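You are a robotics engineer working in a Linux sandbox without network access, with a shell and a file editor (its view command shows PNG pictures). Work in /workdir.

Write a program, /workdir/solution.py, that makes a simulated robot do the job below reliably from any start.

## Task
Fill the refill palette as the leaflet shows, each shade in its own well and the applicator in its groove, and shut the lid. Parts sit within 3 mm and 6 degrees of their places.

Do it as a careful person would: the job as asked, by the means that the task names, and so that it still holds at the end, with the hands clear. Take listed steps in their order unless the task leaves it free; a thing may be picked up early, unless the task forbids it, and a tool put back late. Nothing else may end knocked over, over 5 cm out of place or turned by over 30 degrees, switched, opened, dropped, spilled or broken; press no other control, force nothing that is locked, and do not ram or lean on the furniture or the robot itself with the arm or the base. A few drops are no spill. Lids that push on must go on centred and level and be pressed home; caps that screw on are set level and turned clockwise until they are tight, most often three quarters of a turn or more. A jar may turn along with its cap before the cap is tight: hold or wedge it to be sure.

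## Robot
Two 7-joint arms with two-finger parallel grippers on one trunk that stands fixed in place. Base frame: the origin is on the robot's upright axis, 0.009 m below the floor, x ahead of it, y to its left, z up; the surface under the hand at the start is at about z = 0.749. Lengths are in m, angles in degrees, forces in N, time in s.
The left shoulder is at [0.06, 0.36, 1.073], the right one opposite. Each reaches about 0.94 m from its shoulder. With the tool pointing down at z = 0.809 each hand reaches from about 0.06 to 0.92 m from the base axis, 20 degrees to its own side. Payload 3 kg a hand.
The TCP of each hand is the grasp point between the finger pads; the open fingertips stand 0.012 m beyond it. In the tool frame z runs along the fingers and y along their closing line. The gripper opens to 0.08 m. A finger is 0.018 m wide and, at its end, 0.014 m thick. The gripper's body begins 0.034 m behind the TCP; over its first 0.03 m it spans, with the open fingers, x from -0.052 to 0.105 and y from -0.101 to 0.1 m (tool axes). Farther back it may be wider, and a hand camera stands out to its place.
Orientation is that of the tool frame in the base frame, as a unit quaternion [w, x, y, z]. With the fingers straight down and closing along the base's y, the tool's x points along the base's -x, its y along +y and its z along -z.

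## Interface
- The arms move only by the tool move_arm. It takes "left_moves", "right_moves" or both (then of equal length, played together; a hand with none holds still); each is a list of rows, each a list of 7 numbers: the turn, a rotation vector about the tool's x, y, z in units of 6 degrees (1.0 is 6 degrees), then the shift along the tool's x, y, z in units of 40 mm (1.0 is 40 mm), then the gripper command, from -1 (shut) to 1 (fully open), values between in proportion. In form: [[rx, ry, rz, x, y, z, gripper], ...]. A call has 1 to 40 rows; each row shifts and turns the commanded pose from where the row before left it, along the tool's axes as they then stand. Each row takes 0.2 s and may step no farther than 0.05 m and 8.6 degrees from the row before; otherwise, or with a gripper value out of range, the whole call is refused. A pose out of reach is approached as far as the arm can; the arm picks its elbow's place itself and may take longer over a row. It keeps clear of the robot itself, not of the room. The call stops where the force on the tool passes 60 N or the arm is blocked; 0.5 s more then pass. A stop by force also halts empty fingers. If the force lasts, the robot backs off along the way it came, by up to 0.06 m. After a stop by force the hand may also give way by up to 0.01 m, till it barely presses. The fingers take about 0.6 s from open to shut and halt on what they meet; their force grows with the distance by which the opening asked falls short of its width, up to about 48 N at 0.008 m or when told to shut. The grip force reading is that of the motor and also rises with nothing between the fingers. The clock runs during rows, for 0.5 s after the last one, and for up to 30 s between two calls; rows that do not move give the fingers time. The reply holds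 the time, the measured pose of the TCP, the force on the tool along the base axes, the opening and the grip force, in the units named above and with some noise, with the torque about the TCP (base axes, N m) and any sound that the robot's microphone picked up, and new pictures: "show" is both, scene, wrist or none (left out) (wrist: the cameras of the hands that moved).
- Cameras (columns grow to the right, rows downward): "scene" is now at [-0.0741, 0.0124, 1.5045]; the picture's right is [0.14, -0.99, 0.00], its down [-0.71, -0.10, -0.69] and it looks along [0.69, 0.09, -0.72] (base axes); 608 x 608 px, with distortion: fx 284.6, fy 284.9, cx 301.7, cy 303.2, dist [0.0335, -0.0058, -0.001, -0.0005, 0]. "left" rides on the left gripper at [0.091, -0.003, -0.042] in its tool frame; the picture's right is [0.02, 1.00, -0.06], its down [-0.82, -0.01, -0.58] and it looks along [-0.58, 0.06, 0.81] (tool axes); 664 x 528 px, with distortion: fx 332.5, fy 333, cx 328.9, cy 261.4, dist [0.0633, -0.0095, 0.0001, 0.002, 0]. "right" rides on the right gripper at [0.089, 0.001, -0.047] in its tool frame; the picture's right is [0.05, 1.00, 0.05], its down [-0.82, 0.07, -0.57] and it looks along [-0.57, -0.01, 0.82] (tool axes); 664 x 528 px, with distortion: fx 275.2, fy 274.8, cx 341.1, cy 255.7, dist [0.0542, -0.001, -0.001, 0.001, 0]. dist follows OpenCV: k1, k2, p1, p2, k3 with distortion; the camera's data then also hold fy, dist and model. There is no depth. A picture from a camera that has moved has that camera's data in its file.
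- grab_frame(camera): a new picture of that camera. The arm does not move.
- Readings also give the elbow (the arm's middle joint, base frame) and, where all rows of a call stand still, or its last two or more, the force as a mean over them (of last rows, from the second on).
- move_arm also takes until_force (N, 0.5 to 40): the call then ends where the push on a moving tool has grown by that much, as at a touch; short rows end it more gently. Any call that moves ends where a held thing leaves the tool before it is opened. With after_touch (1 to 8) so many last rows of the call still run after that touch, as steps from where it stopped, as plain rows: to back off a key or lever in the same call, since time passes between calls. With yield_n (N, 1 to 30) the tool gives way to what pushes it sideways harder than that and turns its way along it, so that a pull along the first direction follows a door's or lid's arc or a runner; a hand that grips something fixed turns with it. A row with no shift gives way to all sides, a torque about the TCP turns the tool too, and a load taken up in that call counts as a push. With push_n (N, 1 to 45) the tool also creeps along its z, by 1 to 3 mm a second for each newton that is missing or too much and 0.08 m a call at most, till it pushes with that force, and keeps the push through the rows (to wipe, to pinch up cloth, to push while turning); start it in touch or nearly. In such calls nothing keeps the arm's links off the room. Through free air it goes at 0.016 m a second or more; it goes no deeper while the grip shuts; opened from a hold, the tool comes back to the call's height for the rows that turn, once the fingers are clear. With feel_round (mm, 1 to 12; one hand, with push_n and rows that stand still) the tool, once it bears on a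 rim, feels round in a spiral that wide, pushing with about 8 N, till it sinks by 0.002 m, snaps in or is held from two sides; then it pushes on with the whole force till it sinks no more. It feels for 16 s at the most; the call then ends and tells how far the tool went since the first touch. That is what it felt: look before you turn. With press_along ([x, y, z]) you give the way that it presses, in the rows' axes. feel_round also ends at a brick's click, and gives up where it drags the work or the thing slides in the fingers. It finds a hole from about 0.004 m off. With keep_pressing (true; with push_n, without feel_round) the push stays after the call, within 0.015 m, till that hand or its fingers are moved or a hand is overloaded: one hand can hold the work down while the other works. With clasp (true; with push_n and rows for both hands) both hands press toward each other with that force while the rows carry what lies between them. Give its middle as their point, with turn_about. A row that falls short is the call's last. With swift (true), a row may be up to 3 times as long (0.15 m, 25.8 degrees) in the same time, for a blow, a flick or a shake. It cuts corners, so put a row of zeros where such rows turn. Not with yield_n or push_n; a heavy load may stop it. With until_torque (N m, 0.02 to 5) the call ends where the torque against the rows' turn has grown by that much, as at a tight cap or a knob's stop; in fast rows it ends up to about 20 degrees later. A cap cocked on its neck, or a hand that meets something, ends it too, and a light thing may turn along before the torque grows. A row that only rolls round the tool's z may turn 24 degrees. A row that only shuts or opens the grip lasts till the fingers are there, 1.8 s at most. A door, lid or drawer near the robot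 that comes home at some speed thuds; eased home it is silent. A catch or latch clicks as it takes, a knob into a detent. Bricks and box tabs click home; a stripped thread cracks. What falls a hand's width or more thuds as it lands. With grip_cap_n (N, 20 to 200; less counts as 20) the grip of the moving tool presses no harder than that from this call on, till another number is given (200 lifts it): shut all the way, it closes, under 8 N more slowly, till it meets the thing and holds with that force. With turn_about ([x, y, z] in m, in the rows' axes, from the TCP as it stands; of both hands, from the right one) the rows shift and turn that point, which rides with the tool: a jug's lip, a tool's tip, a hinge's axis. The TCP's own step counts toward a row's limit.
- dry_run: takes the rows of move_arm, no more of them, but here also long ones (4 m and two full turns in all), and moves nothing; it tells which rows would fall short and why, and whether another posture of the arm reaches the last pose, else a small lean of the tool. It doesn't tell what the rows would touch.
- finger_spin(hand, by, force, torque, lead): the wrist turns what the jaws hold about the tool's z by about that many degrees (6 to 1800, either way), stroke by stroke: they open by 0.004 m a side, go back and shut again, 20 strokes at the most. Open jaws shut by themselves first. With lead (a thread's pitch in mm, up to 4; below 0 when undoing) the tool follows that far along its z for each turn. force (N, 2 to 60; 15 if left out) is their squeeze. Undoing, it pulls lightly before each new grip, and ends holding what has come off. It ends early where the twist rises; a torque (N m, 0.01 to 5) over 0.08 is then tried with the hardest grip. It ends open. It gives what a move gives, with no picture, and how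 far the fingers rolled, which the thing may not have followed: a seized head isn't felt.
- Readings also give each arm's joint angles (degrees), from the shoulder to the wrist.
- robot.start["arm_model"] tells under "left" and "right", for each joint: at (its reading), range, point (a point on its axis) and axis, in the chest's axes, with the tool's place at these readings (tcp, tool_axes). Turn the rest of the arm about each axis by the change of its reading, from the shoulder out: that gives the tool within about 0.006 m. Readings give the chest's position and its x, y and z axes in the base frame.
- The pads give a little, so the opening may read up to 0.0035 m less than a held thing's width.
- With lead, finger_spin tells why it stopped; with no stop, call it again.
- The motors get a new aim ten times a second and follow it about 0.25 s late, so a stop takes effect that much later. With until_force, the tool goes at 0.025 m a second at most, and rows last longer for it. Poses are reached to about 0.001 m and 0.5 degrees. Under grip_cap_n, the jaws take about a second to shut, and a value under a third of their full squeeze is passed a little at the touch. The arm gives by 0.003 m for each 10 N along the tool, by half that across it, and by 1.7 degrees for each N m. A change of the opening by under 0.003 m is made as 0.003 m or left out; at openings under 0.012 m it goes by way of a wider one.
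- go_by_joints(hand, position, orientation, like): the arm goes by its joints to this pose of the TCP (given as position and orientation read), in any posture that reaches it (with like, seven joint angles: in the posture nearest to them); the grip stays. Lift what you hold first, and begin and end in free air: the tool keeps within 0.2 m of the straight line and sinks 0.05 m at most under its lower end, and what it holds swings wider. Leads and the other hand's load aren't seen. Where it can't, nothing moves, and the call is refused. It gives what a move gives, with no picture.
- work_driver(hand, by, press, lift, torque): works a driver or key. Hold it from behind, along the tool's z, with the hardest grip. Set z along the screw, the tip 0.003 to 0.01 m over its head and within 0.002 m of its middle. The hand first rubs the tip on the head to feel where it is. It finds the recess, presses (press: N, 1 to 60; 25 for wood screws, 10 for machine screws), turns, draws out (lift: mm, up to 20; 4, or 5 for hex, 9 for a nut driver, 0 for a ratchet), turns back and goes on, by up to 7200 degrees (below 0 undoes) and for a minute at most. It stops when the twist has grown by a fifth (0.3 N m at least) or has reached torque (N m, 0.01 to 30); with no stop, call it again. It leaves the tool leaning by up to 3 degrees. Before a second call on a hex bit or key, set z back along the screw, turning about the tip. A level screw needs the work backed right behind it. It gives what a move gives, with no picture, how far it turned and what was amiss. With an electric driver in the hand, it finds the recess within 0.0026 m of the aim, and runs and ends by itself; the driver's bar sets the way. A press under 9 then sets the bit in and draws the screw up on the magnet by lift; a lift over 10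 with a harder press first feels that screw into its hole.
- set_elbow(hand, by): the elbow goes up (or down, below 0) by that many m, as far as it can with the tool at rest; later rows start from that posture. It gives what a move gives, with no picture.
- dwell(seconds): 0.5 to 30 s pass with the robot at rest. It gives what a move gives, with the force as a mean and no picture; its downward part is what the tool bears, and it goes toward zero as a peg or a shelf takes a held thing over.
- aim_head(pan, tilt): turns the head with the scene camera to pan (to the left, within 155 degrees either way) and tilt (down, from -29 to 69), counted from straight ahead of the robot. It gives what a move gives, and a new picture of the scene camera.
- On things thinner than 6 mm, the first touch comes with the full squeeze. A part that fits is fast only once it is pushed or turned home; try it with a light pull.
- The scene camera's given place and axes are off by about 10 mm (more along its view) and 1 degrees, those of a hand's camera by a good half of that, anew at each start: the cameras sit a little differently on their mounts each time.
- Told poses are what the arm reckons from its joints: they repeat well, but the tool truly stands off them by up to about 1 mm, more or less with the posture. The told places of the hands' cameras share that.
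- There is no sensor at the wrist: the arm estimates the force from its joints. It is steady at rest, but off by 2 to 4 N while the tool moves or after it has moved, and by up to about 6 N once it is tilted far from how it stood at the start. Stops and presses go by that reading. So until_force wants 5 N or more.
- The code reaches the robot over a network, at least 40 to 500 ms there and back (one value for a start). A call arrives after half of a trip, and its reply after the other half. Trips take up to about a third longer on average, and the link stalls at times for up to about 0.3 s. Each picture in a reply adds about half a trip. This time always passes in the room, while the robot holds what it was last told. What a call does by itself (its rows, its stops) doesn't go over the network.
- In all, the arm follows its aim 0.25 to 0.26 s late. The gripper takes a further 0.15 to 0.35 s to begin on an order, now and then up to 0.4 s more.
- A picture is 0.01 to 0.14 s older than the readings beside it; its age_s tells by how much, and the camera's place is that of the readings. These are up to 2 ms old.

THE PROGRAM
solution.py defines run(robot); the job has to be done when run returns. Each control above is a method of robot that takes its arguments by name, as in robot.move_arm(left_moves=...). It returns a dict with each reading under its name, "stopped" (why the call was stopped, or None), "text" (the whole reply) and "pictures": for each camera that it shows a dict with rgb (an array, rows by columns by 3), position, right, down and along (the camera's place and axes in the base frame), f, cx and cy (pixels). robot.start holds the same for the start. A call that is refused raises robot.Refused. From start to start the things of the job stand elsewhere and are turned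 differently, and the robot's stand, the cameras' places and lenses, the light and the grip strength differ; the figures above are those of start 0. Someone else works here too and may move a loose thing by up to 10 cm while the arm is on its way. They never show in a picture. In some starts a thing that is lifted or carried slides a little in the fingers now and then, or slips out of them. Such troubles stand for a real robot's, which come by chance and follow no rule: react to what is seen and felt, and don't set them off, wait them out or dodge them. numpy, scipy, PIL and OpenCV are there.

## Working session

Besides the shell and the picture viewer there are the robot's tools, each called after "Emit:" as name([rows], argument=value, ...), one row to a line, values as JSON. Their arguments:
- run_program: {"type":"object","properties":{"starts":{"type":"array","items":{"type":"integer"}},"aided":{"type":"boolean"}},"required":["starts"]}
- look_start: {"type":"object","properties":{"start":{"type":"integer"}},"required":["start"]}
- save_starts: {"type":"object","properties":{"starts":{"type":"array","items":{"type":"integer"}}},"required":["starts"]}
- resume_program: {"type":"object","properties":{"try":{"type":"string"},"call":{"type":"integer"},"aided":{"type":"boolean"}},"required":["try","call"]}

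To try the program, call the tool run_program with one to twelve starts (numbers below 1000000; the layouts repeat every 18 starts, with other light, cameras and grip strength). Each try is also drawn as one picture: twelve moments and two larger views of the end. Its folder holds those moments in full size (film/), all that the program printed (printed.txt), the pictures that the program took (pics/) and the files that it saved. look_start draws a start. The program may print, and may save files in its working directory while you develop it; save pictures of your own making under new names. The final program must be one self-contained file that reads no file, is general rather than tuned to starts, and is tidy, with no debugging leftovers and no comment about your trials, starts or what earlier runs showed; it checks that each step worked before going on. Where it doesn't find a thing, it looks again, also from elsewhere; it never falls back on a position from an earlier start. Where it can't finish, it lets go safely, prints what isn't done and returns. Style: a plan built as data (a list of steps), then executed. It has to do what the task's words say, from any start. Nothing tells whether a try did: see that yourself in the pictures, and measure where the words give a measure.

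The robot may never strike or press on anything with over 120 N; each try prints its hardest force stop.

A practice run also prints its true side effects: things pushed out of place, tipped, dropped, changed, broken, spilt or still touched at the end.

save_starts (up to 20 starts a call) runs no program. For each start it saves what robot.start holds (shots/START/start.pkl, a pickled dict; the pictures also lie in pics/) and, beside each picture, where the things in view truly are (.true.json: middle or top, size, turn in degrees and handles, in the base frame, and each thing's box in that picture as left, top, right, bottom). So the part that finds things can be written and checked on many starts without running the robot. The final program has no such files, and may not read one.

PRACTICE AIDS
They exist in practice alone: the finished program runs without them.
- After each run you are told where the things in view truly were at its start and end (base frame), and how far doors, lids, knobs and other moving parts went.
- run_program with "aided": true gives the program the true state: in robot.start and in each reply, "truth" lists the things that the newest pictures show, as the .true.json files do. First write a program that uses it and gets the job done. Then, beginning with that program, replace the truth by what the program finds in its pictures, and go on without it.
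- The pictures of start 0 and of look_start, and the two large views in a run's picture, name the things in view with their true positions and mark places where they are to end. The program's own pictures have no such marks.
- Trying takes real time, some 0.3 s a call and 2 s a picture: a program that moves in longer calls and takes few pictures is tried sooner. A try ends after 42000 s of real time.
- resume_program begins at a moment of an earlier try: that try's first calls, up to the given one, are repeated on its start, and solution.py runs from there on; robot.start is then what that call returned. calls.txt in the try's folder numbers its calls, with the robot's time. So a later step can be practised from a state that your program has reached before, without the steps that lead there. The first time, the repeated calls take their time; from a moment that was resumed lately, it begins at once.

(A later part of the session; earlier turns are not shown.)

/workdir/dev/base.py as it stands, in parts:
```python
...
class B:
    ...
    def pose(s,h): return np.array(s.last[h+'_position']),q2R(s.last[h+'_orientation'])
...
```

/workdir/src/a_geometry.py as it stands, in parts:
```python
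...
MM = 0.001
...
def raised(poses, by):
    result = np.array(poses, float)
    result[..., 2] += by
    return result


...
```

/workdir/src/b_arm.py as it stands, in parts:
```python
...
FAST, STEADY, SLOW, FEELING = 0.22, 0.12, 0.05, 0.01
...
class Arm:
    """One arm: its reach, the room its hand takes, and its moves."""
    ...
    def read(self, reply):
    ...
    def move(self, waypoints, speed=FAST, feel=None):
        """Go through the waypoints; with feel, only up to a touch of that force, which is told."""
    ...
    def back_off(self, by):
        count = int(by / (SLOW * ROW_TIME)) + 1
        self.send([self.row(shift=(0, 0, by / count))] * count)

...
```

View /workdir/dev/a.png

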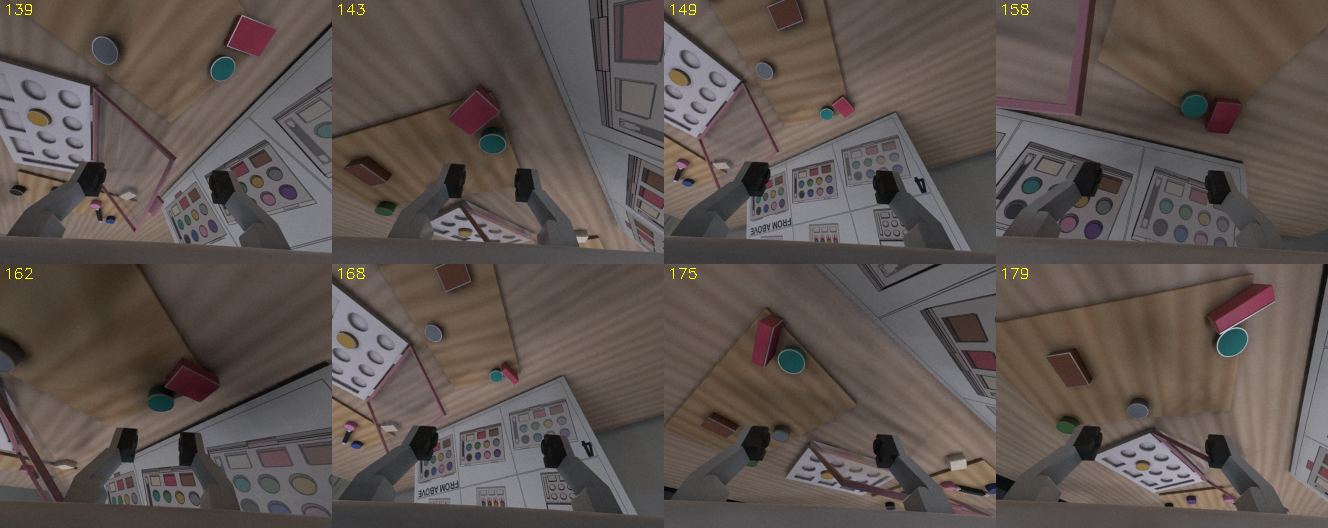

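```bash
cd /workdir; sed -n 1,314p src/b_arm.py
```

```text
# ---------------------------------------------------------------- arms

TOOL_AXES = np.array([-1.0, 1.0, -1.0])
UPPER_ARM, FOREARM, FOREARM_KINK = 0.3266, 0.3928, 12.1
WRIST_HEIGHT, WRIST_OFFSET = 0.207, 0.088
LONGEST_SPAN = 0.706
ROLL_PLAY = 145
ELBOW_UP = [0, 0, 0, 120, 0, 60, 0]
ROW_TIME = 0.2
FAST, STEADY, SLOW, FEELING = 0.22, 0.12, 0.05, 0.01
LIGHT_TOUCH = 6
LIGHT_GRIP = 20
# The gripper's body and the wrist, in mm: two corners of each box and the spacing of its points.
HAND_BOXES = [((-23, -104, 33), (23, 104, 135), 10), ((-34, -50, 75), (34, 50, 115), 12),
              ((23, -18, 45), (55, 18, 88), 9), ((-80, -10, 70), (-34, 10, 106), 12),
              ((0, -84, 112), (84, 0, 160), 17), ((-54, -54, 112), (54, 54, 300), 19)]
# The same for the forearm's end, from the wrist: x runs along it, and y toward the robot's middle.
FOREARM_BOXES = [((-120, -55, -30), (30, 130, 55), 31), ((-105, -55, -58), (30, 130, -58), 16),
                 ((46, -55, -46), (46, 130, -46), 16), ((58, -55, -30), (58, 130, 30), 16)]


class Arm:
    """One arm: its reach, the room its hand takes, and its moves."""

    def __init__(self, robot, name):
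        self.robot, self.name = robot, name
        self.side = 1 if name == "left" else -1
        self.shoulder = np.add(robot.start["chest position"], [0.06, 0.36 * self.side, 0])
        self.rest = np.array([0.38, 0.54 * self.side, 1.08, 0, 0, 0])
        self.ready = np.array([0.64, 0.26 * self.side, 1.05, 0, 0, 0])
        self.mount = np.zeros(6)
        self.white = None
        self.load = None
        self.load_frame = None
        self.picked_at = None
        self.heard_click = False
        self.read(robot.start)
        self.aperture = min(self.opening, FULL_OPENING)
        self.camera = np.linalg.inv(frames(self.pose)) @ camera_frame(robot.start["pictures"][name])
        x, y, _ = self.camera[:3, 3] / MM
        camera = [((x - 28, y - 18, 56), (x + 14, y + 18, 90), 9), ((x - 16, y - 18, 44), (x + 6, y + 18, 56), 9)]
        self.body = np.vstack([box_surface(*box) for box in HAND_BOXES + camera]) * MM
        self.forearm = np.vstack([box_surface(*box) for box in FOREARM_BOXES]) * [1, -self.side, 1] * MM

    def __str__(self):
        return self.name

    @property
    def parked(self):
        return np.linalg.norm(self.pose[:3] - self.rest[:3]) < 0.02

    @property
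    def twisted(self):
        """Whether the upper arm has turned far from where the elbow points up."""
        return abs(self.reply[self.name + "_joint angles"][2]) > 50

    @property
    def gripping(self):
        return self.aperture == 0 and self.opening > 4 * MM

    def bearing(self, point):
        return np.degrees(np.arctan2(point[1] - self.shoulder[1], point[0] - self.shoulder[0]))

    def read(self, reply):
        self.reply = reply
        self.heard_click |= "click" in reply.get("text", "")
        w, x, y, z = reply[self.name + "_orientation"]
        matrix = frame(*reply[self.name + "_position"])
        matrix[:3, :3] = Rotation.from_quat([x, y, z, w]).as_matrix() * TOOL_AXES
        self.pose = self.poses_for(matrix)
        self.opening = reply[self.name + "_opening"]

    def posture(self, poses):
        """With the elbow up: the wrist's place from the shoulder, its bend and its roll."""
        matrices = frames(poses * [1, 1, 1, 1, 1, 0])
        up = matrices[..., :3, 2]
        wrist = flange = poses[..., :3] + WRIST_HEIGHT * up - self.shoulder
        for _ in range(4):
            span = np.linalg.norm(wrist, axis=-1, keepdims=True)
            out = wrist / span
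            cosine = (span ** 2 + FOREARM ** 2 - UPPER_ARM ** 2) / (2 * span * FOREARM)
            dip = np.arccos(np.clip(cosine, -1, 1)) + np.radians(FOREARM_KINK)
            forearm = out * np.cos(dip) + unit(out * out[..., 2:] - [0, 0, 1]) * np.sin(dip)
            along = (forearm * up).sum(-1, keepdims=True)
            in_plane = unit(np.cross(np.cross([0, 0, 1], out), up))
            lack = np.maximum(0.5 - (forearm * in_plane).sum(-1, keepdims=True), 0)
            ahead = unit(forearm - along * up + lack * in_plane)
            wrist = flange - WRIST_OFFSET * ahead
        bend = np.degrees(np.arctan2((forearm * ahead).sum(-1), -along[..., 0]))
        heading = np.arctan2((ahead * matrices[..., :3, 1]).sum(-1), (ahead * matrices[..., :3, 0]).sum(-1))
        return wrist, bend, poses[..., 5] - np.degrees(heading) + 45 * self.side

    def poses_for(self, matrices):
        """The poses of hand frames, each yaw wound into the wrist's range."""
        poses = poses_of(matrices)
        roll = self.posture(poses)[2]
        poses[..., 5] += wrapped(roll) - roll
        return poses

    def strain(self, poses):
        """How awkward the poses are; infinite where they are out of reach."""
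        wrist, bend, roll = self.posture(poses)
        span = np.linalg.norm(wrist, axis=-1)
        cost = (np.maximum(span - 0.67, 0) / 0.025) ** 2 + (roll / 130) ** 4 + np.maximum(15 - bend, 0) / 12
        apart = np.linalg.norm(poses[..., :2] - self.rest[:2] * [1, -1], axis=-1) > 0.24
        return np.where(apart & (span < LONGEST_SPAN) & (bend > -15) & (np.abs(roll) < ROLL_PLAY), cost, np.inf)

    @staticmethod
    def finger_pieces(opening):
        """Points on the tips and the shanks of both fingers."""
        width, inner = FINGER_HALF_WIDTH, opening / 2
        tip = box_surface((-width, inner, -FINGERTIP), (width, inner + FINGER_THICKNESS, 10 * MM), 4 * MM)
        shank = box_surface((-width - 2 * MM, inner, 10 * MM), (width + 2 * MM, inner + 19 * MM, 36 * MM), 9 * MM)
        shank[:, 1] += (shank[:, 2] - 10 * MM) * 0.35
        return [tip, shank, tip * [1, -1, 1], shank * [1, -1, 1]]

    def fingers(self, opening):
        return np.vstack(self.finger_pieces(opening))

    def bulk(self, poses):
        """Points on the gripper's body, its camera, the wrist and the forearm's end, at each of the poses."""
        _, bend, roll = self.posture(poses)
        hand = frames(poses)
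        wrist = hand @ frames(np.multiply.outer(45 * self.side - roll, [0, 0, 0, 0, 0, 1]))
        wrist = wrist @ frame(-WRIST_OFFSET, 0, WRIST_HEIGHT) @ frames(np.multiply.outer(90 - bend, [0, 0, 0, 0, 1, 0]))
        return np.concatenate([carried(hand, self.body), carried(wrist, self.forearm)], -2)

    def hull(self, poses, opening):
        """Points on the whole hand at each of the poses."""
        return np.concatenate([carried(frames(poses), self.fingers(opening)), self.bulk(poses)], -2)

    def row(self, turn=(0, 0, 0), shift=(0, 0, 0)):
        """A row of move_arm from a turn and a shift in the hand's frame."""
        grip = np.clip(2 * self.aperture / FULL_OPENING - 1, -1, 1)
        return np.concatenate([TOOL_AXES * turn / 6, TOOL_AXES * shift / 0.04, [grip]]).tolist()

    def send(self, rows, **options):
        """Play rows; tells whether they ended at a touch that was asked for."""
        self.read(self.robot.move_arm(**{self.name + "_moves": rows}, **options))
        reason = self.reply["stopped"]
        if reason and "as much as was asked" not in reason:
            raise Setback(reason.split(";")[0])
        return bool(reason)

    def move(self, waypoints, speed=FAST, feel=None):
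        """Go through the waypoints; with feel, only up to a touch of that force, which is told."""
        poses = stepped([self.pose, *waypoints], speed * ROW_TIME, 8)
        matrices = frames(np.vstack([self.pose, poses]))
        rows = [self.row(Rotation.from_matrix(step[:3, :3]).as_rotvec(degrees=True), step[:3, 3])
                for step in np.linalg.inv(matrices[:-1]) @ matrices[1:]]
        options = {"until_force": feel} if feel else {}
        for first in range(0, len(rows), 40):
            if self.send(rows[first:first + 40], **options):
                return True
        if np.linalg.norm(self.pose[:3] - poses[-1, :3]) > 10 * MM:
            raise Setback(f"the {self.name} hand fell short of its goal")
        return False

    def move_by_joints(self, pose):
        """Go to a pose high over the table, and arrive with the elbow up."""
        x, y, z, w = Rotation.from_matrix(frames(pose)[:3, :3] * TOOL_AXES).as_quat().tolist()
        try:
            self.read(self.robot.go_by_joints(hand=self.name, position=pose[:3].tolist(), orientation=[w, x, y, z],
                                              like=ELBOW_UP))
        except self.robot.Refused:
            self.move([pose])

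    def settle(self, pose):
        """Go to a nearby pose and take out what the arm lags behind it."""
        for _ in range(3):
            if np.abs(self.pose - pose)[:3].max() > 0.6 * MM or np.abs(self.pose - pose)[3:].max() > 0.8:
                self.move([pose], SLOW)

    def back_off(self, by):
        count = int(by / (SLOW * ROW_TIME)) + 1
        self.send([self.row(shift=(0, 0, by / count))] * count)

    def grip(self, aperture):
        self.aperture = aperture
        self.send([self.row()], grip_cap_n=LIGHT_GRIP)

    def holds(self, width):
        return -4 * MM < self.opening - width < 2 * MM

    def look(self):
        return View(self.robot.grab_frame(camera=self.name)["pictures"][self.name], self)


# ---------------------------------------------------------------- ways and grips

TALLEST_PART = 19 * MM
HOVER = 36 * MM
PINCH_HEIGHT = 2.3 * MM
RELEASE_PLAY = 3.5 * MM
TAB_PLAY = 18 * MM
PITCHES = 0, -10, 10, -20, 20, -28, 28
FAR_PITCHES = *PITCHES, -32, 32, -37, 37, -45, 45
SKEWS = 0, -10, 10


def ways_between(start, goal):
    """Lists of waypoints from one pose to another: at several heights, straight or with a corner."""
    ends = np.array([start, goal])
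    offsets = np.arange(-3, 4) * 0.06
    for lift in 0, 0.025, 0.06, 0.11, 0.17, 0.24:
        first, last = raised(ends, np.maximum(ends[:, 2].min() + lift - ends[:, 2], 0))
        yield [start, first, last, goal]
        for dx, dy, share in product(offsets, offsets, (0.5, 0, 1)):
            corner = first + (last - first) * share
            corner[:3] = (first[:3] + last[:3]) / 2 + [dx, dy, 0]
            yield [start, first, corner, last, goal]


def route(scene, arm, goal):
    """Waypoints of a short free way to the goal; a load is kept low."""
    solids = scene.obstacles(but=arm.load) + [scene.base_solid()]
    opening = max(arm.opening, arm.aperture)
    load = np.zeros((0, 3))
    if arm.load:
        half = scene.half(arm.load)
        load = carried(arm.load_frame, box_surface(-half, half, 8 * MM))

    def gaps(poses):
        return gap_to(solids, np.concatenate([arm.hull(poses, opening), carried(frames(poses), load)], -2))

    def free(way, wanted):
        for shift, turn in (0.08, 60), (0.012, 7):
            poses = stepped(way, shift, turn)
            apart = np.linalg.norm(poses[:, None, :3] - ends[:, :3], axis=-1)
            needed = np.minimum(end_gaps + np.maximum(apart - 0.03, 0) / 4, wanted).min(1)
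            if np.isinf(arm.strain(poses[apart.min(1) > 0.03])).any() or (gaps(poses) < needed).any():
                return False
        return True

    def out_from_under(end):
        for distance, direction in product(np.arange(6) * 0.03, range(0, 360, 30)):
            beside = end + np.append(frame(yaw=direction)[:3, 0] * distance, [0, 0, 0])
            above = stepped([raised(beside, 0.02), raised(beside, 0.16)], 0.02, 1)
            if gaps(above).min() > 8 * MM and free([end, beside], 4 * MM):
                return beside
        return end

    def length(way):
        legs = np.diff(way, axis=0)[:, :3] * [1, 1, 4 if arm.load else 0.5]
        return np.linalg.norm(legs, axis=1).sum() + 0.01 * len(way)

    ends = np.array([arm.pose, goal])
    end_gaps = gaps(ends) - 1.5 * MM
    detours = [[arm.pose, *way, goal] for way in ways_between(*map(out_from_under, ends))]
    ways = sorted([*ways_between(*ends), *detours], key=length)
    for wanted, way in product((4 * MM, 2 * MM) if arm.load else (12 * MM, 4 * MM), ways):
        if free(way, wanted):
            return way[1:]
    raise Setback(f"no free way for the {arm.name} hand")


def travel(scene, arm, goal):
    """Go to a pose by a free way, halting at its corners so as not to cut them."""
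    for waypoint in route(scene, arm, goal):
        change = np.abs(waypoint - arm.pose)
        if change[:3].max() > 2.5 * MM or change[3:].max() > 1.5:
            low = min(waypoint[2], arm.pose[2]) < scene.table + 0.16
            arm.move([waypoint], STEADY if low else FAST)


def first_free(scene, arm, poses, costs, opening, gap):
    """The cheapest of the poses that the hand can take; None without one."""
    costs = costs + arm.strain(poses)
    solids = scene.obstacles()
    for index in np.argsort(costs)[:np.isfinite(costs).sum()]:
        hull = arm.hull(poses[index], opening)
        if hull[:, 2].min() > scene.table + TALLEST_PART + gap and gap_to(solids, hull, 2 * gap) > gap:
            return poses[index]
    return None


def viewpoint(scene, arm, points, eye, yaw, earlier, gap):
    """A pose that shows the points, near a wished place of the camera and yaw, and apart from earlier views."""
    steps = np.arange(-4, 5) * 0.035
    offsets = np.array(list(product(steps, steps, (0, 0.035, 0.07, 0.12, 0.18))))
    outward = unit(eye[:2] - arm.shoulder[:2])
    attitudes = frames([(0, 0, 0, lean * outward[1], -lean * outward[0], yaw + turn)
                        for lean in (0, 15, 30) for turn in range(0, 360, 30)])
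    eyes = np.repeat(eye + offsets, len(attitudes), 0)
    hands = np.tile(attitudes, (len(offsets), 1, 1))
    hands[:, :3, 3] = eyes - hands[:, :3, :3] @ arm.camera[:3, 3]
    right, down, depth = np.moveaxis(carried(np.linalg.inv(hands @ arm.camera), points), -1, 0)
    shown = (np.abs(right) < 0.85 * depth) & (down > -0.68 * depth) & (down < 0.3 * depth)
    poses = arm.poses_for(hands)
    costs = np.linalg.norm(eyes - eye, axis=1) / 0.035 + np.abs(wrapped(poses[:, 5] - yaw)) / 50
    costs += tilt_of(poses) / 20 + 14 * (1 - shown.mean(1))
    for view in earlier:
        costs += 6 * (np.linalg.norm(eyes[:, :2] - view.camera[:2, 3], axis=1) < 0.06)
    pose = first_free(scene, arm, poses, costs, FULL_OPENING, gap)
    if pose is None:
        raise Setback(f"no place for the {arm.name} hand to look from")
    return pose


def grips_on(scene, part, pitches=PITCHES, skews=(0,)):
    """The ways to hold a part: hand frames in its upright frame, as taken and as held, with widths and costs."""
    half = scene.half(part)
    turns = (90, 270) if part.standing else (0, 90, 180, 270) if part.shape is OBLONG else part.shape.turns
    shifts = [0]
    if part.shape is STICK:
        to_seat = within(frames(part.pose), scene.seat_frame(part)[:3, 3])[0] * scene.over_base(part.pose[:3])
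        shifts += [side * BETWEEN_ROWS * scene.scale + np.clip(to_seat, -9 * MM, 9 * MM) for side in (-1, 1)]
    rolls = (0, -12, 12) if part.shape is STICK or tilt_of(part.pose) > 1 else (0,)
    deepest = 2 * half[2] - (3 if part.shape is STICK else 4) * MM
    depths = deepest, deepest - 2.6 * MM, max(deepest - 5 * MM, 3.3 * MM)
    taken, held, widths, costs = [], [], [], []
    for turn, shift, pitch, roll, skew, depth in product(turns, shifts, pitches, rolls, skews, depths):
        pinch = frame(shift, 0, PINCH_HEIGHT, yaw=turn)
        height = half[2] - depth - PINCH_HEIGHT + abs(pitch) / 14 * MM
```

```bash
cd /workdir; sed -n 418,510p src/b_arm.py; sed -n 20,60p src/a_geometry.py; sed -n 130,250p src/a_geometry.py
```

```text
def spare_spots(scene, arms, part):
    """Places with room for a part: first where parts have lain, then beside the palette; nearer ones first."""
    rim = box_surface((-1, -1, 0), (1, 1, 1), 1)
    rim = rim[(rim[:, 2] == 0) & rim.any(1)] * (BASE_HALF * scene.scale + 55 * MM)
    beside = carried(frames(scene.palette), rim) * [1, 1, 0] + [0, 0, scene.table]
    solids = scene.lid_solids(None) + scene.leaflet_solids() + scene.part_solids(but=part) + [scene.base_solid()]
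    column = np.outer(np.arange(12) * 0.01, [0, 0, 1])
    room = min(scene.half(part)[0] + 25 * MM, 50 * MM)

    def roomy(spots):
        spots = [spot for spot in spots if gap_to(solids, spot + column, 2 * room) > room]
        return sorted(spots, key=lambda spot: max(np.linalg.norm(spot - arm.shoulder) for arm in arms))

    return roomy(scene.free_spots)[:4] + roomy(beside)


def transfer_aside(scene, arms, part):
    """A way to lay a part on a spare spot, if it can so that one that isn't face up topples on by a quarter."""
    tips = (0,) if part.lie is FACE_UP else (55,) if part.standing else (77, 0)
    goals = [(frame(*spot) @ aside_frames(scene, part, tip), spot[2])
             for tip, spot in product(tips, spare_spots(scene, arms, part))]
    grips = grips_on(scene, part, FAR_PITCHES, (0,) if part.shape is ROUND else SKEWS)
    return best_transfer(scene, arms, part, grips, goals)


def note_laid_aside(part, transfer):
    """Note where and how a part comes to lie when it is let go at the end of a transfer."""
    part.pose = poses_of(frames(transfer.place) @ transfer.held)
    if tilt_of(part.pose) > 45:
        part.pose[5] = np.degrees(np.arctan2(part.pose[4], part.pose[3]))
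        part.lie = FACE_UP if part.standing else ON_SIDE
    part.pose[3:5] = 0


@dataclass
class Swing:
    """How a hand holds the lid by the ends of its tab and turns with it to an angle."""
    cost: float
    arm: Arm
    angle: float
    entry: np.ndarray
    arc: np.ndarray
    leave: np.ndarray


def tab_grip(scene, arm, pitch, yaw):
    """The hand's frame in the lid's, with the fingers beside the tab and just clear of the lid."""
    grip = frame(z=TAB_HEIGHT * scene.scale) @ frame(lean_x=pitch, yaw=yaw) @ frame(z=2 * MM)
    points = carried(grip, arm.fingers(0))
    level = (points[:, 2] > -2 * MM) & (points[:, 2] < LID_HEIGHT * scene.scale + 3 * MM)
    return frame(y=-LID_LENGTH * scene.scale - 2 * MM - points[level, 1].max()) @ grip


def best_swing(scene, arms, goal):
    """The easiest way to swing the lid toward an angle, as far as one grip goes; None without one."""
    angles = np.linspace(scene.lid, goal, int(abs(goal - scene.lid) / 4) + 2)
    hinges = np.array([scene.lid_frame(angle) for angle in angles])
    solids = scene.leaflet_solids() + scene.part_solids() + [scene.base_solid()]
    opening = 2 * TAB_HALF_WIDTH * scene.scale + TAB_PLAY
    options = []
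    for arm, pitch, yaw in product(arms, range(0, 181, 10), (90, -90)):
        grip = tab_grip(scene, arm, pitch, yaw)
        held, clear = poses = arm.poses_for(np.array([hinges @ grip, hinges @ grip @ frame(z=40 * MM)]))
        costs = (arm.strain(poses) + (tilt_of(poses) / 45) ** 4).max(0)
        costs[(tilt_of(held) > 64) | (np.abs(held[:, 5] - held[0, 5]) > 90)] = np.inf
        count = np.isfinite(np.maximum.accumulate(costs)).sum()
        if count < 2:
            continue
        hull = arm.hull(poses[:, :count], opening)
        gaps = np.minimum(gap_to(solids, hull), hull[..., 2].min(-1) - scene.table - 6 * MM).min(0)
        gaps = np.minimum(gaps, gap_to(scene.lid_solids(scene.lid), arm.bulk(held[0])))
        costs = costs[:count] + np.where(gaps > 6 * MM, np.maximum(18 * MM - gaps, 0) / (4 * MM), np.inf)
        for last, cost in enumerate(np.maximum.accumulate(costs)):
            left = abs(goal - angles[last])
            if np.isfinite(cost) and (left == 0 or last >= 4):
                cost += left / 3 + 3 * (left > 0)
                options.append(Swing(cost, arm, angles[last], clear[0], held[:last + 1], clear[last]))
    return min(options, key=lambda option: option.cost, default=None)


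def tab_is_barred(scene, arms):
    """Whether the lid stands so far toward the leaflet that a hand could hardly take its tab."""
    tab = carried(scene.lid_frame(scene.lid), [[0, -LID_LENGTH * scene.scale, 0]])
    farther = replace(scene, palette=scene.palette + [6 * MM, 0, 0, 0, 0, 0], parts=[])
    return gap_to(scene.leaflet_solids(), tab, 0.1) < 0.1 and not best_swing(farther, arms, 0)
MM = 0.001


@dataclass(frozen=True)
class Shape:
    """A kind of part: half its size, and its seats in the palette as (u, v, yaw)."""
    half: tuple
    seats: tuple
    turns: tuple = (0, 180)


# The palette's frame sits in the middle of its top; u runs to the groove, v to the hinge.
ROUND = Shape((13 * MM, 13 * MM, 6 * MM),
              tuple((u * MM, v * MM, 0) for v in (42, 0) for u in (-72, -30, 12, 54)),
              tuple(range(0, 360, 15)))
OBLONG = Shape((19 * MM, 13 * MM, 6 * MM), tuple((u * MM, -42 * MM, 0) for u in (-65, -9, 47)))
STICK = Shape((50 * MM, 5.25 * MM, 5.25 * MM), ((84 * MM, 0, 90),))
BASE_HALF = np.array([100, 68, 6]) * MM
WELL_DEPTH = 6 * MM
BETWEEN_ROWS = 21 * MM
HINGE = 70 * MM
LID_LENGTH = 138 * MM
LID_HEIGHT = 13 * MM
TAB_LENGTH = 12 * MM
TAB_HALF_WIDTH = 22 * MM
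TAB_HEIGHT = 10.5 * MM
LEAFLET_HALF = np.array([210, 150]) * MM

FINGERTIP = 12 * MM
FINGER_HALF_WIDTH = 9 * MM
FINGER_THICKNESS = 14 * MM
FULL_OPENING = 80 * MM


class Setback(Exception):
    """A step did not come out as planned."""


# ---------------------------------------------------------------- geometry

def unit(vectors):
    axes = [np.linspace(a, b, int(np.ceil((b - a) / spacing)) + 1) for a, b in zip(low, high)]
    grid = np.stack(np.meshgrid(*axes), -1).reshape(-1, 3)
    return grid[(np.isclose(grid, low) | np.isclose(grid, high)).any(1)]


@dataclass
class Solid:
    """A box, or a cylinder about its z."""
    matrix: np.ndarray
    half: np.ndarray
    cylinder: bool = False

    def distance(self, points):
        local = np.abs(within(self.matrix, points))
        if self.cylinder:
            local[..., 0], local[..., 1] = np.hypot(local[..., 0], local[..., 1]), 0
        beyond = local - self.half
        return np.linalg.norm(np.maximum(beyond, 0), axis=-1) + np.minimum(beyond.max(-1), 0)


# ---------------------------------------------------------------- what is on the table

# How a pan can lie: its own frame within an upright one. Standing, its face looks along +y.
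FACE_UP, FACE_DOWN, ON_SIDE = frame(), frame(lean_x=180), frame(lean_x=-90)
ON_END = ON_SIDE @ frame(yaw=90)


@dataclass(eq=False)
class Part:
    """A refill or the applicator, with the pose of its upright frame; that is None while it is not known."""
    name: str
    shape: Shape
    seat: tuple
    pose: np.ndarray = None
    colour: np.ndarray = None
    seated: bool = False
    seatings: int = 0
    tumbled: bool = False
    lie: np.ndarray = field(default_factory=lambda: FACE_UP)
    last_place: np.ndarray = None
    failed_grips: list = field(default_factory=list)

    def __str__(self):
        return self.name

    @property
    def standing(self):
        return self.lie is ON_SIDE or self.lie is ON_END

    def lose(self, near):
        self.pose, self.seated, self.last_place = None, False, np.array(near[:3])


@dataclass
class Scene:
    """The palette (pose of its top, scale, lid angle), the leaflet and the parts."""
    palette: np.ndarray
    scale: float
    height_felt: bool = False
    lid: float = None
    leaflet: np.ndarray = None
    leaflet_scale: float = 1.0
    parts: list = field(default_factory=list)
    free_spots: list = field(default_factory=list)

    @property
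    def table(self):
        return self.palette[2] - 2 * BASE_HALF[2] * self.scale

    def half(self, part):
        return np.abs(part.lie[:3, :3] @ part.shape.half) * self.scale

    def seat_frame(self, part):
        u, v, yaw = part.seat
        height = part.shape.half[2] - WELL_DEPTH
        return frames(self.palette) @ frame(*np.array([u, v, height]) * self.scale, yaw=yaw)

    def lid_frame(self, angle):
        """On the hinge, with the lid along -y and its outer face toward +z."""
        return frames(self.palette) @ frame(y=HINGE * self.scale, lean_x=-angle)

    def base_solid(self):
        half = BASE_HALF * self.scale
        return Solid(frames(self.palette) @ frame(z=-half[2]), half)

    def lid_solids(self, angle):
        if angle is None:
            return [solid for any_angle in range(0, 150, 10) for solid in self.lid_solids(any_angle)]
        solids = []
        for width, length in (BASE_HALF[0], LID_LENGTH), (TAB_HALF_WIDTH, LID_LENGTH + TAB_LENGTH):
            half = np.array([width, length / 2, LID_HEIGHT / 2]) * self.scale
            solids.append(Solid(self.lid_frame(angle) @ frame(0, -half[1], half[2]), half))
        return solids

    def leaflet_solids(self):
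        """The leaflet's face with the stand behind it."""
        if self.leaflet is None:
            return []
        half = np.append(LEAFLET_HALF * self.leaflet_scale, 80 * MM)
        return [Solid(self.leaflet @ frame(z=-half[2]), half)]

    def part_solid(self, part):
        matrix = self.seat_frame(part) if part.seated else frames(part.pose)
        return Solid(matrix, self.half(part), part.shape is ROUND and not part.standing)

    def over_base(self, points, margin=0.0):
        local = within(frames(self.palette), points)[..., :2]
        return (np.abs(local) < BASE_HALF[:2] * self.scale + margin).all(-1)

    def part_solids(self, but=None):
        return [self.part_solid(part) for part in self.parts
                if part is not but and part.pose is not None]

    def tall_solids(self):
        """The lid and the leaflet, with a margin."""
        solids = self.lid_solids(self.lid) + self.leaflet_solids()
        return [Solid(solid.matrix, solid.half + 2 * MM) for solid in solids]

    def obstacles(self, but=None):
        return self.tall_solids() + self.part_solids(but)
```

```bash
cd /workdir; sed -n 1,80p dev/lib.py | cut -c1-200; cat runs/040_start171/pics/143_left.json | head -c 700; echo; cat build.sh; ls dev/*.py | tr '\n' ' '
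```

```text
import sys,glob,pickle,os
exec(''.join(open(f).read()+'\n' for f in sorted(glob.glob('/workdir/src/*.py'))+['/workdir/dev/hooks.py']),globals())
def load(d):
    out=[]
    with open(d+'/log.pkl','rb') as f:
        while True:
            try: out.append(pickle.load(f))
            except Exception: break
    return out
class Fake:
    Refused=RuntimeError
    def __init__(s,start): s.start=start
def merged(log):
    truth={}
    for _,_,r,_ in log:
        new={}
        for x in r.get('truth',[]): new.setdefault('rect' if x['name'].endswith(' refill') and x['name']!='eyeshadow refill' else x['name'],[]).append(x)
        for key,v in new.items():
            if len(v)>len(truth.get(key,[])): truth[key]=v
    return sum(truth.values(),[])
if os.path.exists('/workdir/dev/a.png'): os.remove('/workdir/dev/a.png')
def views_of(d):
    """arms, list of (tag, View, truth) ; views are made with the mounts in data/cal.pkl if cal"""
    L=load(d); A={n:Arm(Fake(L[0][2]),n) for n in('left','right')}; return L,A
def make_views(L,A,pred=lambda t:True):
    out=[]
    for name,k,r,tag in L:
        if 'left_position' in r:
            for a in A.values(): a.read(r)
        if name=='grab_frame' and pred(tag):
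            v=View(r['pictures'][k['camera']],A.get(k['camera'])); v.rgb=r['pictures'][k['camera']]['rgb']; v.tag=tag; v.truth=r.get('truth'); v.hand=A[k['camera']].pose if k['camera'] in A else None;
    return out
def draw(v,pts,col=(0,255,255),im=None):
    im=v.rgb[...,::-1].copy() if im is None else im
    for q in v.project(pts).reshape(-1,2):
        if np.isfinite(q).all(): cv2.circle(im,tuple(int(round(x)) for x in q),0,col,-1)
    return im
def sheet(ims,cols,name='/workdir/dev/a.png'):
    ims=list(ims)
    while len(ims)%cols: ims.append(ims[0]*0)
    cv2.imwrite(name,np.vstack([np.hstack(ims[i:i+cols]) for i in range(0,len(ims),cols)]))
def pmap(f,xs):
    import multiprocessing as mp
    cv2.setNumThreads(1)
    with mp.get_context('fork').Pool(2) as p: return p.map(f,xs,1)
def setup(i,pred=lambda t:True):
    L,A=views_of(f'data/c{i}'); ts=true_scene(merged(L)); p,s,m=pickle.load(open('/workdir/data/cal.pkl','rb'))[i]
    for n in A: A[n].mount=m[n]
    ts.palette,ts.scale=p,s
    return ts,A,make_views(L,A,pred)
import warnings; warnings.simplefilter('ignore')
def setup2(i):
    ts,A,V=setup(i); R=pickle.load(open('/workdir/data/col.pkl','rb'))[i]
    for p,d in zip(ts.parts,R[0]): p.colour=real_colour(d)
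    for a in A.values(): a.white=np.median([palette_white(ts,v) for v in V if v.tag=='calib' and v.arm is a],0)
    return ts,A,V
def rundir(p): return sorted(glob.glob('/workdir/runs/'+p+'*'))[-1]
def states(d):
    out=[]
    with open(d+'/state.pkl','rb') as f:
        while True:
            try: out.append(pickle.load(f))
            except Exception: break
    return out
def restore(L,S,n):
    """job as it was at the begin of the step that holds call n; arms as at call n"""
    st=[s for s in S if s['n']<n][-1]; job=Job(Fake(L[0][2])); vars(job).update(st['job'])
    import copy; st=copy.deepcopy(st)
    if st['scene']:
        job.scene=Scene(**{k:v for k,v in st['scene'].items() if k in Scene.__dataclass_fields__})
        job.scene.parts=[Part(shape=sh,**{k:v for k,v in p.items() if k in Part.__dataclass_fields__}) for p,sh in zip(st['parts'],[ROUND]*8+[OBLONG]*3+[STICK])]
        for p in job.scene.parts: p.lie=[l for l in(FACE_UP,FACE_DOWN,ON_SIDE,ON_END) if np.allclose(l,p.lie)][0]
    for a,d in zip(job.arms,st['arms']): vars(a).update(d)
    read_at(L,job,n); job.step=st['step']
    return job
def read_at(L,job,n):
    r=[x[2] for x in L[:n+1] if 'left_position' in x[2]][-1]
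    for a in job.arms: a.read(r)
def view_at(L,job,n):
    read_at(L,job,n); cam,p=list(L[n][2]['pictures'].items())[0]
{"position": [0.7689, 0.3386, 0.8475], "right": [0.9091, -0.4161, -0.0205], "down": [-0.3211, -0.7313, 0.6018], "along": [-0.2654, -0.5405, -0.7984], "f": 289.3, "cx": 333.5, "cy": 250.5, "fy": 289.8, "dist": [0.0245, -0.005, 0.0003, 0.0001, 0], "model": "radial", "age_s": 0.14}
#!/bin/sh
# build.sh [dev]
cd /workdir; python - "$@" <<'P'
import glob,sys
F=sorted(glob.glob('src/*.py'))+(['dev/hooks.py','dev/trace.py']+sys.argv[2:] if len(sys.argv)>1 else [])
open('solution.py','w').write('\n\n\n'.join(open(f).read().strip('\n') for f in F)+'\n')
P
python -c "import solution" && wc -l solution.py
dev/base.py dev/calls.py dev/e1.py dev/e2.py dev/e3.py dev/e4.py dev/e5.py dev/e6.py dev/ed.py dev/fp.py dev/hooks.py dev/inject1.py dev/inject2.py dev/inject3.py dev/lib.py dev/mc.py dev/mc2.py dev/mont.py dev/pics.py dev/place.py dev/q.py dev/slides.py dev/sum.py dev/survey.py dev/survey2.py dev/t1.py dev/t10.py dev/t11.py dev/t12.py dev/t13.py dev/t14.py dev/t15.py dev/t16.py dev/t17.py dev/t2.py dev/t20.py dev/t21.py dev/t22.py dev/t23.py dev/t24.py dev/t25.py dev/t26.py dev/t27.py dev/t28.py dev/t3.py dev/t4.py dev/t40.py dev/t41.py dev/t42.py dev/t43.py dev/t44.py dev/t45.py dev/t46.py dev/t47.py dev/t48.py dev/t49.py dev/t5.py dev/t50.py dev/t51.py dev/t6.py dev/t7.py dev/t8.py dev/t9.py dev/trace.py dev/vis0.py dev/x1.py dev/x2.py dev/x3.py dev/x4.py dev/z.py 
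```

```bash
cd /workdir; for s in 163 164; do tail -48 runs/040_start$s/calls.txt | awk '{printf "%s:%.1f%s ", $1, $2-p, ($4=="move_arm"?"":substr($4,1,4)); p=$2}'; echo; done; cat dev/trace.py | head -50; grep -l "passed its limit" runs/*/printed.txt | tr '\n' ' '; grep -h "press lid" runs/*/printed.txt | sort | uniq -c | sort -rn | head
```

```text
480:1019.6 481:2.8 482:7.6 483:1.5 484:1.7 485:5.5 486:0.4grab 487:2.7 488:0.4grab 489:2.6 490:1.6 491:1.1 492:1.2 493:2.1 494:2.7 495:3.3 496:1.4 497:1.7 498:2.5 499:0.5grab 500:2.7 501:0.4grab 502:2.3 503:1.1 504:5.6 505:2.5 506:1.4 507:1.8 508:1.7 509:2.5 510:0.4grab 511:2.6 512:0.4grab 513:3.1 514:1.1 515:6.2 516:2.5 517:2.6 518:2.6 519:2.5 520:2.6 521:2.5 522:2.5 523:1.6 524:2.2 525:1.7 526:3.6 527:2.3go_b 
495:941.9go_b 496:2.1 497:0.2grab 498:2.4 499:0.3grab 500:2.9 501:1.2 502:1.2 503:6.5 504:0.9 505:1.0 506:1.8 507:1.0 508:1.9 509:4.6 510:1.2 511:1.7 512:4.0 513:0.3grab 514:3.2 515:0.4grab 516:2.1 517:1.0 518:5.0 519:2.4 520:2.4 521:1.5 522:1.7 523:1.6 524:3.3 525:0.3grab 526:3.3 527:0.3grab 528:2.4 529:1.0 530:5.5 531:2.3 532:2.5 533:2.4 534:2.3 535:2.4 536:2.4 537:2.4 538:1.4 539:2.4 540:1.5 541:3.5 542:2.2go_b 
# ---- dev tracing
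_TF=[]; _S={}
def say(*a,flag=False):
    if not _TF: _TF.append(open('trace.txt','w'))
    print('!' if flag else ' ',_S['R'].n,*[np.array2string(x,precision=1,suppress_small=True) if isinstance(x,np.ndarray) else '%.2f'%x if isinstance(x,(float,np.floating)) else x for x in a],file=_TF[0],flush=True)
def _wrap(name,f):
    o=globals()[name]
    def g(*a,**k):
        r=o(*a,**k)
        try: f(r,*a)
        except Exception as e: say('hook',name,repr(e),flag=True)
        return r
    globals()[name]=g
_K=np.array([1e3,1e3,1e3,1,1,1])
def _now(): return _S['R'].last
def _perr(pose,shape):
    T=[x for x in _now() if (x['name']=='eyeshadow refill' if shape is ROUND else x['name']=='applicator' if shape is STICK else x['name'].endswith(' refill') and x['name'][0]!='e')]
    if not T: return np.zeros(5)
    x=min(T,key=lambda x:np.linalg.norm(x['centre']-pose[:3]))
    return np.r_[(pose[:3]-x['centre'])*1e3,0 if shape is ROUND else wrapped(pose[5]-x['yaw']-90*(shape is STICK),180),tilt_of(pose)-x['tilt']]
def _palerr(sc):
    T=thing(_now(),'refill palette')
    return np.r_[(sc.palette[:2]-T[0]['centre'][:2])*1e3,(sc.palette[2]-T[0]['foot_top_z'][1])*1e3,wrapped(sc.palette[5]-T[0]['yaw'])] if T else np.zeros(4)
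def _liderr(a):
    T=thing(_now(),'refill palette lid'); return a-T[0]['now'] if T and a is not None else 0.
def _big(e,lim): return bool((np.abs(e)>lim).any())
_wrap('trace',lambda r,*a:_S.update(share=r[1],val=r[0]))
_wrap('face_colours',lambda r,*a:_S.update(col=r[0]))
_wrap('track_palette',lambda r,sc,v:say('track',r,_S['share'],_palerr(sc),flag=not r or _big(_palerr(sc),2.5)))
_wrap('calibrate',lambda r,sc,a,s:say('calib',r,len(s),_palerr(sc),sc.scale,flag=r<.8))
_wrap('lid_angle',lambda r,*a:say('lid',r,_liderr(r),flag=r is None or abs(_liderr(r))>2.1))
_wrap('trace_leaflet',lambda r,*a:say('leaflet',_S['share']))
def _lie(l): return 'up' if l is FACE_UP else 'down' if l is FACE_DOWN else 'side' if l is ON_SIDE else 'end'
_wrap('rim_shine',lambda r,*a:_S.setdefault('shine',[]).append(r))
_wrap('measure_part',lambda r,sc,v,p:say('nomeasure',flag=True) if r[1] is None else say('measure',raised(r[1],-sc.table)*_K,r[0],_lie(r[2]),*_S.pop('shine',[]),_perr(r[1],p.shape),flag=r[0]<.7 or r[2] is not FACE_UP or _big(_perr(r[1],p.shape),[2.5,2.5,2,4,6])))
_wrap('shift_seen',lambda r,sc,v,p,m:say('shift',p,r*1e3,_S['share'],colour_gap(_S['col'],p.colour),flag=r>2.5e-3))
#_wrap('fit_held',lambda r,sc,v,sh,hand,*a:say('held',_S['val'][:2]*1e3,r[1],_perr(poses_of(hand@r[0]),sh),flag=r[1]<.45 or _big(_perr(poses_of(hand@r[0]),sh),[2,2,2.5,4,6])))
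_wrap('lies_in_seat',lambda r,sc,v,p:say('inseat',r,_S['share'],_S['val']*_K,'true',-_perr(poses_of(sc.seat_frame(p)),p.shape),flag=not r or _big(_perr(poses_of(sc.seat_frame(p)),p.shape),[3,3,2,4,3])))
def dump_state(job,step):
    sc=job.scene
    return dict(n=job.robot.n,step=str(step),job={k:v for k,v in vars(job).items() if isinstance(v,(bool,int))},
      scene=sc and {k:v for k,v in vars(sc).items() if k!='parts'},parts=sc and [{k:v for k,v in vars(p).items() if k!='shape'} for p in sc.parts],
      arms=[{k:getattr(a,k) for k in('mount','white','aperture','camera','body')} for a in job.arms])
_attempt=attempt
def attempt(job,step):
    job.robot.tag=str(step); say('STEP',step,'cpu',int(_time.process_time()))
    if 'f' not in _S: _S['f']=open('state.pkl','wb')
    _pk.dump(dump_state(job,step),_S['f']); _S['f'].flush()
    r=_attempt(job,step)
    if not r: say('FAILED',step,flag=True)
runs/021_start28/printed.txt runs/040_start163/printed.txt runs/040_start164/printed.txt      16 press lid: the left hand fell short of its goal
      8 press lid: the right hand fell short of its goal
      2 press lid: stopped in row 4 (right hand): the force on the tool passed its limit at 60 N (the readings are from after the stop)
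      1 press lid: stopped in row 3 (left hand): the force on the tool passed its limit at 60 N (the readings are from after the stop)
```

```bash
cd /workdir; for d in runs/03[349]* runs/040*; do echo -n "$(basename $d | cut -c10-):"; tail -16 $d/calls.txt | awk '{d[NR]=$2-p; p=$2} END{n=0; for(i=NR-2;i>1;i--){ if(d[i]>4.4 && i<NR-4){break}; n++}; printf "%d ", n-3}'; done; echo
cat > solution.py <<'E'
import numpy as np
def run(robot):
    def show(r):
        print(r['left_position'], np.round(r['left_orientation'],2), r['left_contact_force'], r['stopped'], 'click' in r['text'], [(x['name'][-7:],x['centre'],x.get('now'),x.get('tilt')) for x in r.get('truth',[]) if 'palette' in x['name']])
    show(robot.start)
    show(robot.move_arm(left_moves=[[0,0,0,0,0,0,-1]]*8,push_n=20))
E
```

```text
143:10 146:1 147:2 148:1 149:1 150:1 151:1 152:2 153:2 161:1 144:2 145:3 154:2 155:2 156:1 157:5 158:2 159:1 160:2 52110:1 7004:2 90013:4 115:4 120:7 144:3 154:4 24:2 34:2 162:1 163:7 164:7 165:3 166:1 167:1 168:2 169:2 170:3 171:3 174:5 178:3 
```

Emit:
resume_program(try="040_start163", call=505, aided=true)

```text
start 163: the program ran to its end; ended at 1079 s after 1 calls; force stops 1, the hardest at 60 N; side effects: pal lid is still touched; picture: runs/041_start163/film.png
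truly, at the start (base frame, m): refill palette middle [0.629, 0.086, 0.747], turned -86.0 degrees; eyeshadow refill middle [0.711, 0.332, 0.754], turned -42.0 degrees; eyeshadow refill middle [0.656, -0.144, 0.754], turned 77.0 degrees; eyeshadow refill middle [0.726, -0.14, 0.754], turned 114.0 degrees; eyeshadow refill middle [0.587, 0.296, 0.754], turned -21.0 degrees; eyeshadow refill middle [0.641, 0.356, 0.754], turned -77.0 degrees; eyeshadow refill middle [0.541, -0.161, 0.754], turned -180.0 degrees; eyeshadow refill middle [0.6, 0.386, 0.754], turned 163.0 degrees; eyeshadow refill middle [0.585, -0.199, 0.747], turned 137.0 degrees; bronzer refill middle [0.789, 0.26, 0.754], turned -71.0 degrees; blush refill middle [0.623, 0.271, 0.754], turned -98.0 degrees; highlighter refill middle [0.671, -0.054, 0.754], turned 1.0 degrees; applicator middle [0.708, -0.193, 0.753], turned 26.0 degrees; shade board middle [0.684, 0.308, 0.744], turned -111.0 degrees; shade board middle [0.626, -0.117, 0.744], turned -96.0 degrees; refill palette lid middle [0.762, 0.094, 0.792], turned to 140.0 degrees (shut 0.0, open 140.0)
truly, at the end (base frame, m): refill palette middle [0.631, 0.088, 0.747], turned -85.0 degrees; eyeshadow refill middle [0.668, 0.165, 0.753], turned -38.0 degrees; eyeshadow refill middle [0.671, 0.122, 0.753], turned 66.0 degrees; eyeshadow refill middle [0.674, 0.08, 0.753], turned 119.0 degrees; eyeshadow refill middle [0.678, 0.037, 0.753], turned -16.0 degrees; eyeshadow refill middle [0.626, 0.161, 0.753], turned -70.0 degrees; eyeshadow refill middle [0.629, 0.119, 0.753], turned -173.0 degrees; eyeshadow refill middle [0.633, 0.076, 0.753], turned 153.0 degrees; eyeshadow refill middle [0.636, 0.034, 0.753], turned 142.0 degrees; bronzer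 refill middle [0.583, 0.151, 0.753], turned -85.0 degrees; blush refill middle [0.588, 0.094, 0.753], turned -85.0 degrees; highlighter refill middle [0.592, 0.037, 0.753], turned 95.0 degrees; applicator middle [0.638, 0.003, 0.752], turned -86.0 degrees; refill palette lid middle [0.63, 0.088, 0.763], turned to -0.0 degrees (shut 0.0, open 140.0); shade board middle [0.626, -0.116, 0.744], turned -96.0 degrees; shade board middle [0.684, 0.308, 0.744], turned -111.0 degrees
truly, parts that move: refill palette lid turns from 0 (shut) to 140 (open) degrees: 140 at the start, -0 to 140 on the way, -0 at the end
[0.5656, 0.0823, 0.7803] [ 0.   -0.04  1.   -0.  ] [0.4, -0.8, 11.0] None False [('palette', [0.631, 0.088, 0.747], None, 0), ('tte lid', [0.63, 0.088, 0.765], 1.0, None)]
[0.5651, 0.0823, 0.7781] [ 0.   -0.04  1.   -0.  ] [1.6, 0.5, 2.5] stopped in row 3 (left hand): the force on the tool passed its limit at 60 N (the readings are from after the stop); the commanded pose is now the measured one True [('palette', [0.631, 0.088, 0.747], None, 0), ('tte lid', [0.63, 0.088, 0.763], -0.0, None)]
```

```bash
cd /workdir; cat > solution.py <<'E'
import numpy as np
def run(robot):
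    def show(r):
        print(r['left_position'][2], r['left_contact_force'], r['stopped'], 'click' in r['text'])
    show(robot.start)
    for i in range(11):
        r=robot.move_arm(left_moves=[[0,0,0,0,0,1.5/40,-1]]); show(r)
        if r['stopped']: break
E
```

```text
(no output)
```

Emit:
resume_program(try="040_start163", call=504)

```text
start 163: the program ran to its end; ended at 1088 s after 11 calls; force stops 0; side effects: pal lid is still touched; picture: runs/042_start163/film.png
truly, at the start (base frame, m): refill palette middle [0.629, 0.086, 0.747], turned -86.0 degrees; eyeshadow refill middle [0.711, 0.332, 0.754], turned -42.0 degrees; eyeshadow refill middle [0.656, -0.144, 0.754], turned 77.0 degrees; eyeshadow refill middle [0.726, -0.14, 0.754], turned 114.0 degrees; eyeshadow refill middle [0.587, 0.296, 0.754], turned -21.0 degrees; eyeshadow refill middle [0.641, 0.356, 0.754], turned -77.0 degrees; eyeshadow refill middle [0.541, -0.161, 0.754], turned -180.0 degrees; eyeshadow refill middle [0.6, 0.386, 0.754], turned 163.0 degrees; eyeshadow refill middle [0.585, -0.199, 0.747], turned 137.0 degrees; bronzer refill middle [0.789, 0.26, 0.754], turned -71.0 degrees; blush refill middle [0.623, 0.271, 0.754], turned -98.0 degrees; highlighter refill middle [0.671, -0.054, 0.754], turned 1.0 degrees; applicator middle [0.708, -0.193, 0.753], turned 26.0 degrees; shade board middle [0.684, 0.308, 0.744], turned -111.0 degrees; shade board middle [0.626, -0.117, 0.744], turned -96.0 degrees; refill palette lid middle [0.762, 0.094, 0.792], turned to 140.0 degrees (shut 0.0, open 140.0)
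truly, at the end (base frame, m): refill palette middle [0.633, 0.088, 0.747], turned -85.0 degrees; eyeshadow refill middle [0.669, 0.164, 0.753], turned -37.0 degrees; eyeshadow refill middle [0.672, 0.122, 0.753], turned 66.0 degrees; eyeshadow refill middle [0.676, 0.079, 0.753], turned 119.0 degrees; eyeshadow refill middle [0.679, 0.037, 0.753], turned -15.0 degrees; eyeshadow refill middle [0.627, 0.161, 0.753], turned -70.0 degrees; eyeshadow refill middle [0.63, 0.118, 0.753], turned -173.0 degrees; eyeshadow refill middle [0.634, 0.076, 0.753], turned 153.0 degrees; eyeshadow refill middle [0.638, 0.033, 0.753], turned 142.0 degrees; bronzer refill middle [0.584, 0.15, 0.753], turned -85.0 degrees; blush refill middle [0.589, 0.094, 0.753], turned -85.0 degrees; highlighter refill middle [0.594, 0.037, 0.753], turned 95.0 degrees; applicator middle [0.639, 0.003, 0.752], turned -86.0 degrees; refill palette lid middle [0.631, 0.087, 0.763], turned to -0.0 degrees (shut 0.0, open 140.0); shade board middle [0.626, -0.116, 0.744], turned -96.0 degrees; shade board middle [0.684, 0.308, 0.744], turned -111.0 degrees
truly, parts that move: refill palette lid turns from 0 (shut) to 140 (open) degrees: 140 at the start, -0 to 140 on the way, -0 at the end
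0.7837 [2.5, -0.1, 2.9] stopped in row 23 (left hand): the force on the tool changed by as much as was asked; the commanded pose now lies on the row's line, as far along as the tool got False
0.7832 [1.1, 1.1, 5.3] None False
0.7828 [0.2, 1.7, 7.5] None False
0.7824 [0.1, 0.5, 9.6] None False
0.7818 [-0.4, -0.3, 10.6] None False
0.7798 [2.1, -1.2, 9.6] None False
0.779 [2.0, -0.7, 10.3] None True
0.7777 [0.7, -1.3, 10.9] None False
0.7778 [-0.3, 0.2, 15.6] None False
0.7777 [-0.5, 0.3, 17.0] None False
0.7777 [-1.1, 0.5, 19.1] None False
0.7777 [-1.0, 1.5, 23.0] None False
```

```bash
cd /workdir; python - <<'E'
import glob
d='runs/040_start171'
P=sorted({int(f.split('/')[-1][:3]) for f in glob.glob(d+'/pics/*.png')})[1:]
C=[l.split() for l in open(d+'/calls.txt')]
G=[c[0] for c in C if c[-1] in('grab_frame','aim_head')]
print([(p,g) for p,g in zip(P,G) if 139<=p<=260],len(P),len(G))
p=0
for c in C[125:160]:
    print(c[0],round(float(c[1])-p,1),c[-1][:4],end=' | '); p=float(c[1])
E
cat > /tmp/probe.py <<'E'
def run(robot):
    a=Arm.__new__(Arm); a.robot,a.name,a.side=robot,'left',1; a.shoulder=np.add(robot.start["chest position"],[.06,.36,0]); a.heard_click=False
    r=robot.dwell(seconds=.5); a.read(r); a.aperture=a.opening
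    def show():
        T=robot.grab_frame(camera='left')['truth']
        print(np.round(a.pose*[1e3,1e3,1e3,1,1,1],1),round(a.opening*1e3,1),a.reply['left_contact_force'],[(x['name'][:3],x['centre'],x['tilt']) for x in T if x['name'].endswith('refill') and np.linalg.norm(x['centre']-a.pose[:3])<.08])
    show()
    for h in (14,4,4,4,4): a.move([raised(a.pose,-h*MM)],SLOW); show()
    for h in (5,5,5,20): a.back_off(h*MM); show()
E
cat src/a_geometry.py src/b_arm.py /tmp/probe.py > solution.py
```

```text
[(139, '114'), (143, '118'), (149, '123'), (151, '125'), (154, '127'), (156, '129'), (158, '131'), (162, '135'), (168, '140'), (170, '142'), (173, '144'), (175, '146'), (179, '150'), (183, '154'), (195, '165'), (203, '172'), (205, '174'), (207, '176'), (211, '180'), (215, '184'), (220, '188'), (224, '192'), (231, '199'), (240, '207'), (242, '209'), (244, '211'), (246, '213'), (248, '215'), (250, '217'), (254, '220'), (260, '226')] 149 149
126 280.1 move | 127 0.0 grab | 128 1.7 move | 129 0.1 grab | 130 1.5 move | 131 0.1 grab | 132 5.7 move | 133 2.7 move | 134 1.0 move | 135 0.1 grab | 136 2.7 move | 137 1.4 move | 138 1.4 move | 139 1.9 move | 140 0.1 grab | 141 1.7 move | 142 0.1 grab | 143 34.4 move | 144 0.1 grab | 145 1.6 move | 146 0.1 grab | 147 1.4 move | 148 1.4 move | 149 1.3 move | 150 0.1 grab | 151 4.7 move | 152 1.6 move | 153 1.0 move | 154 0.1 grab | 155 2.8 move | 156 0.8 move | 157 0.8 move | 158 0.8 move | 159 1.1 move | 160 1.0 move | 
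```

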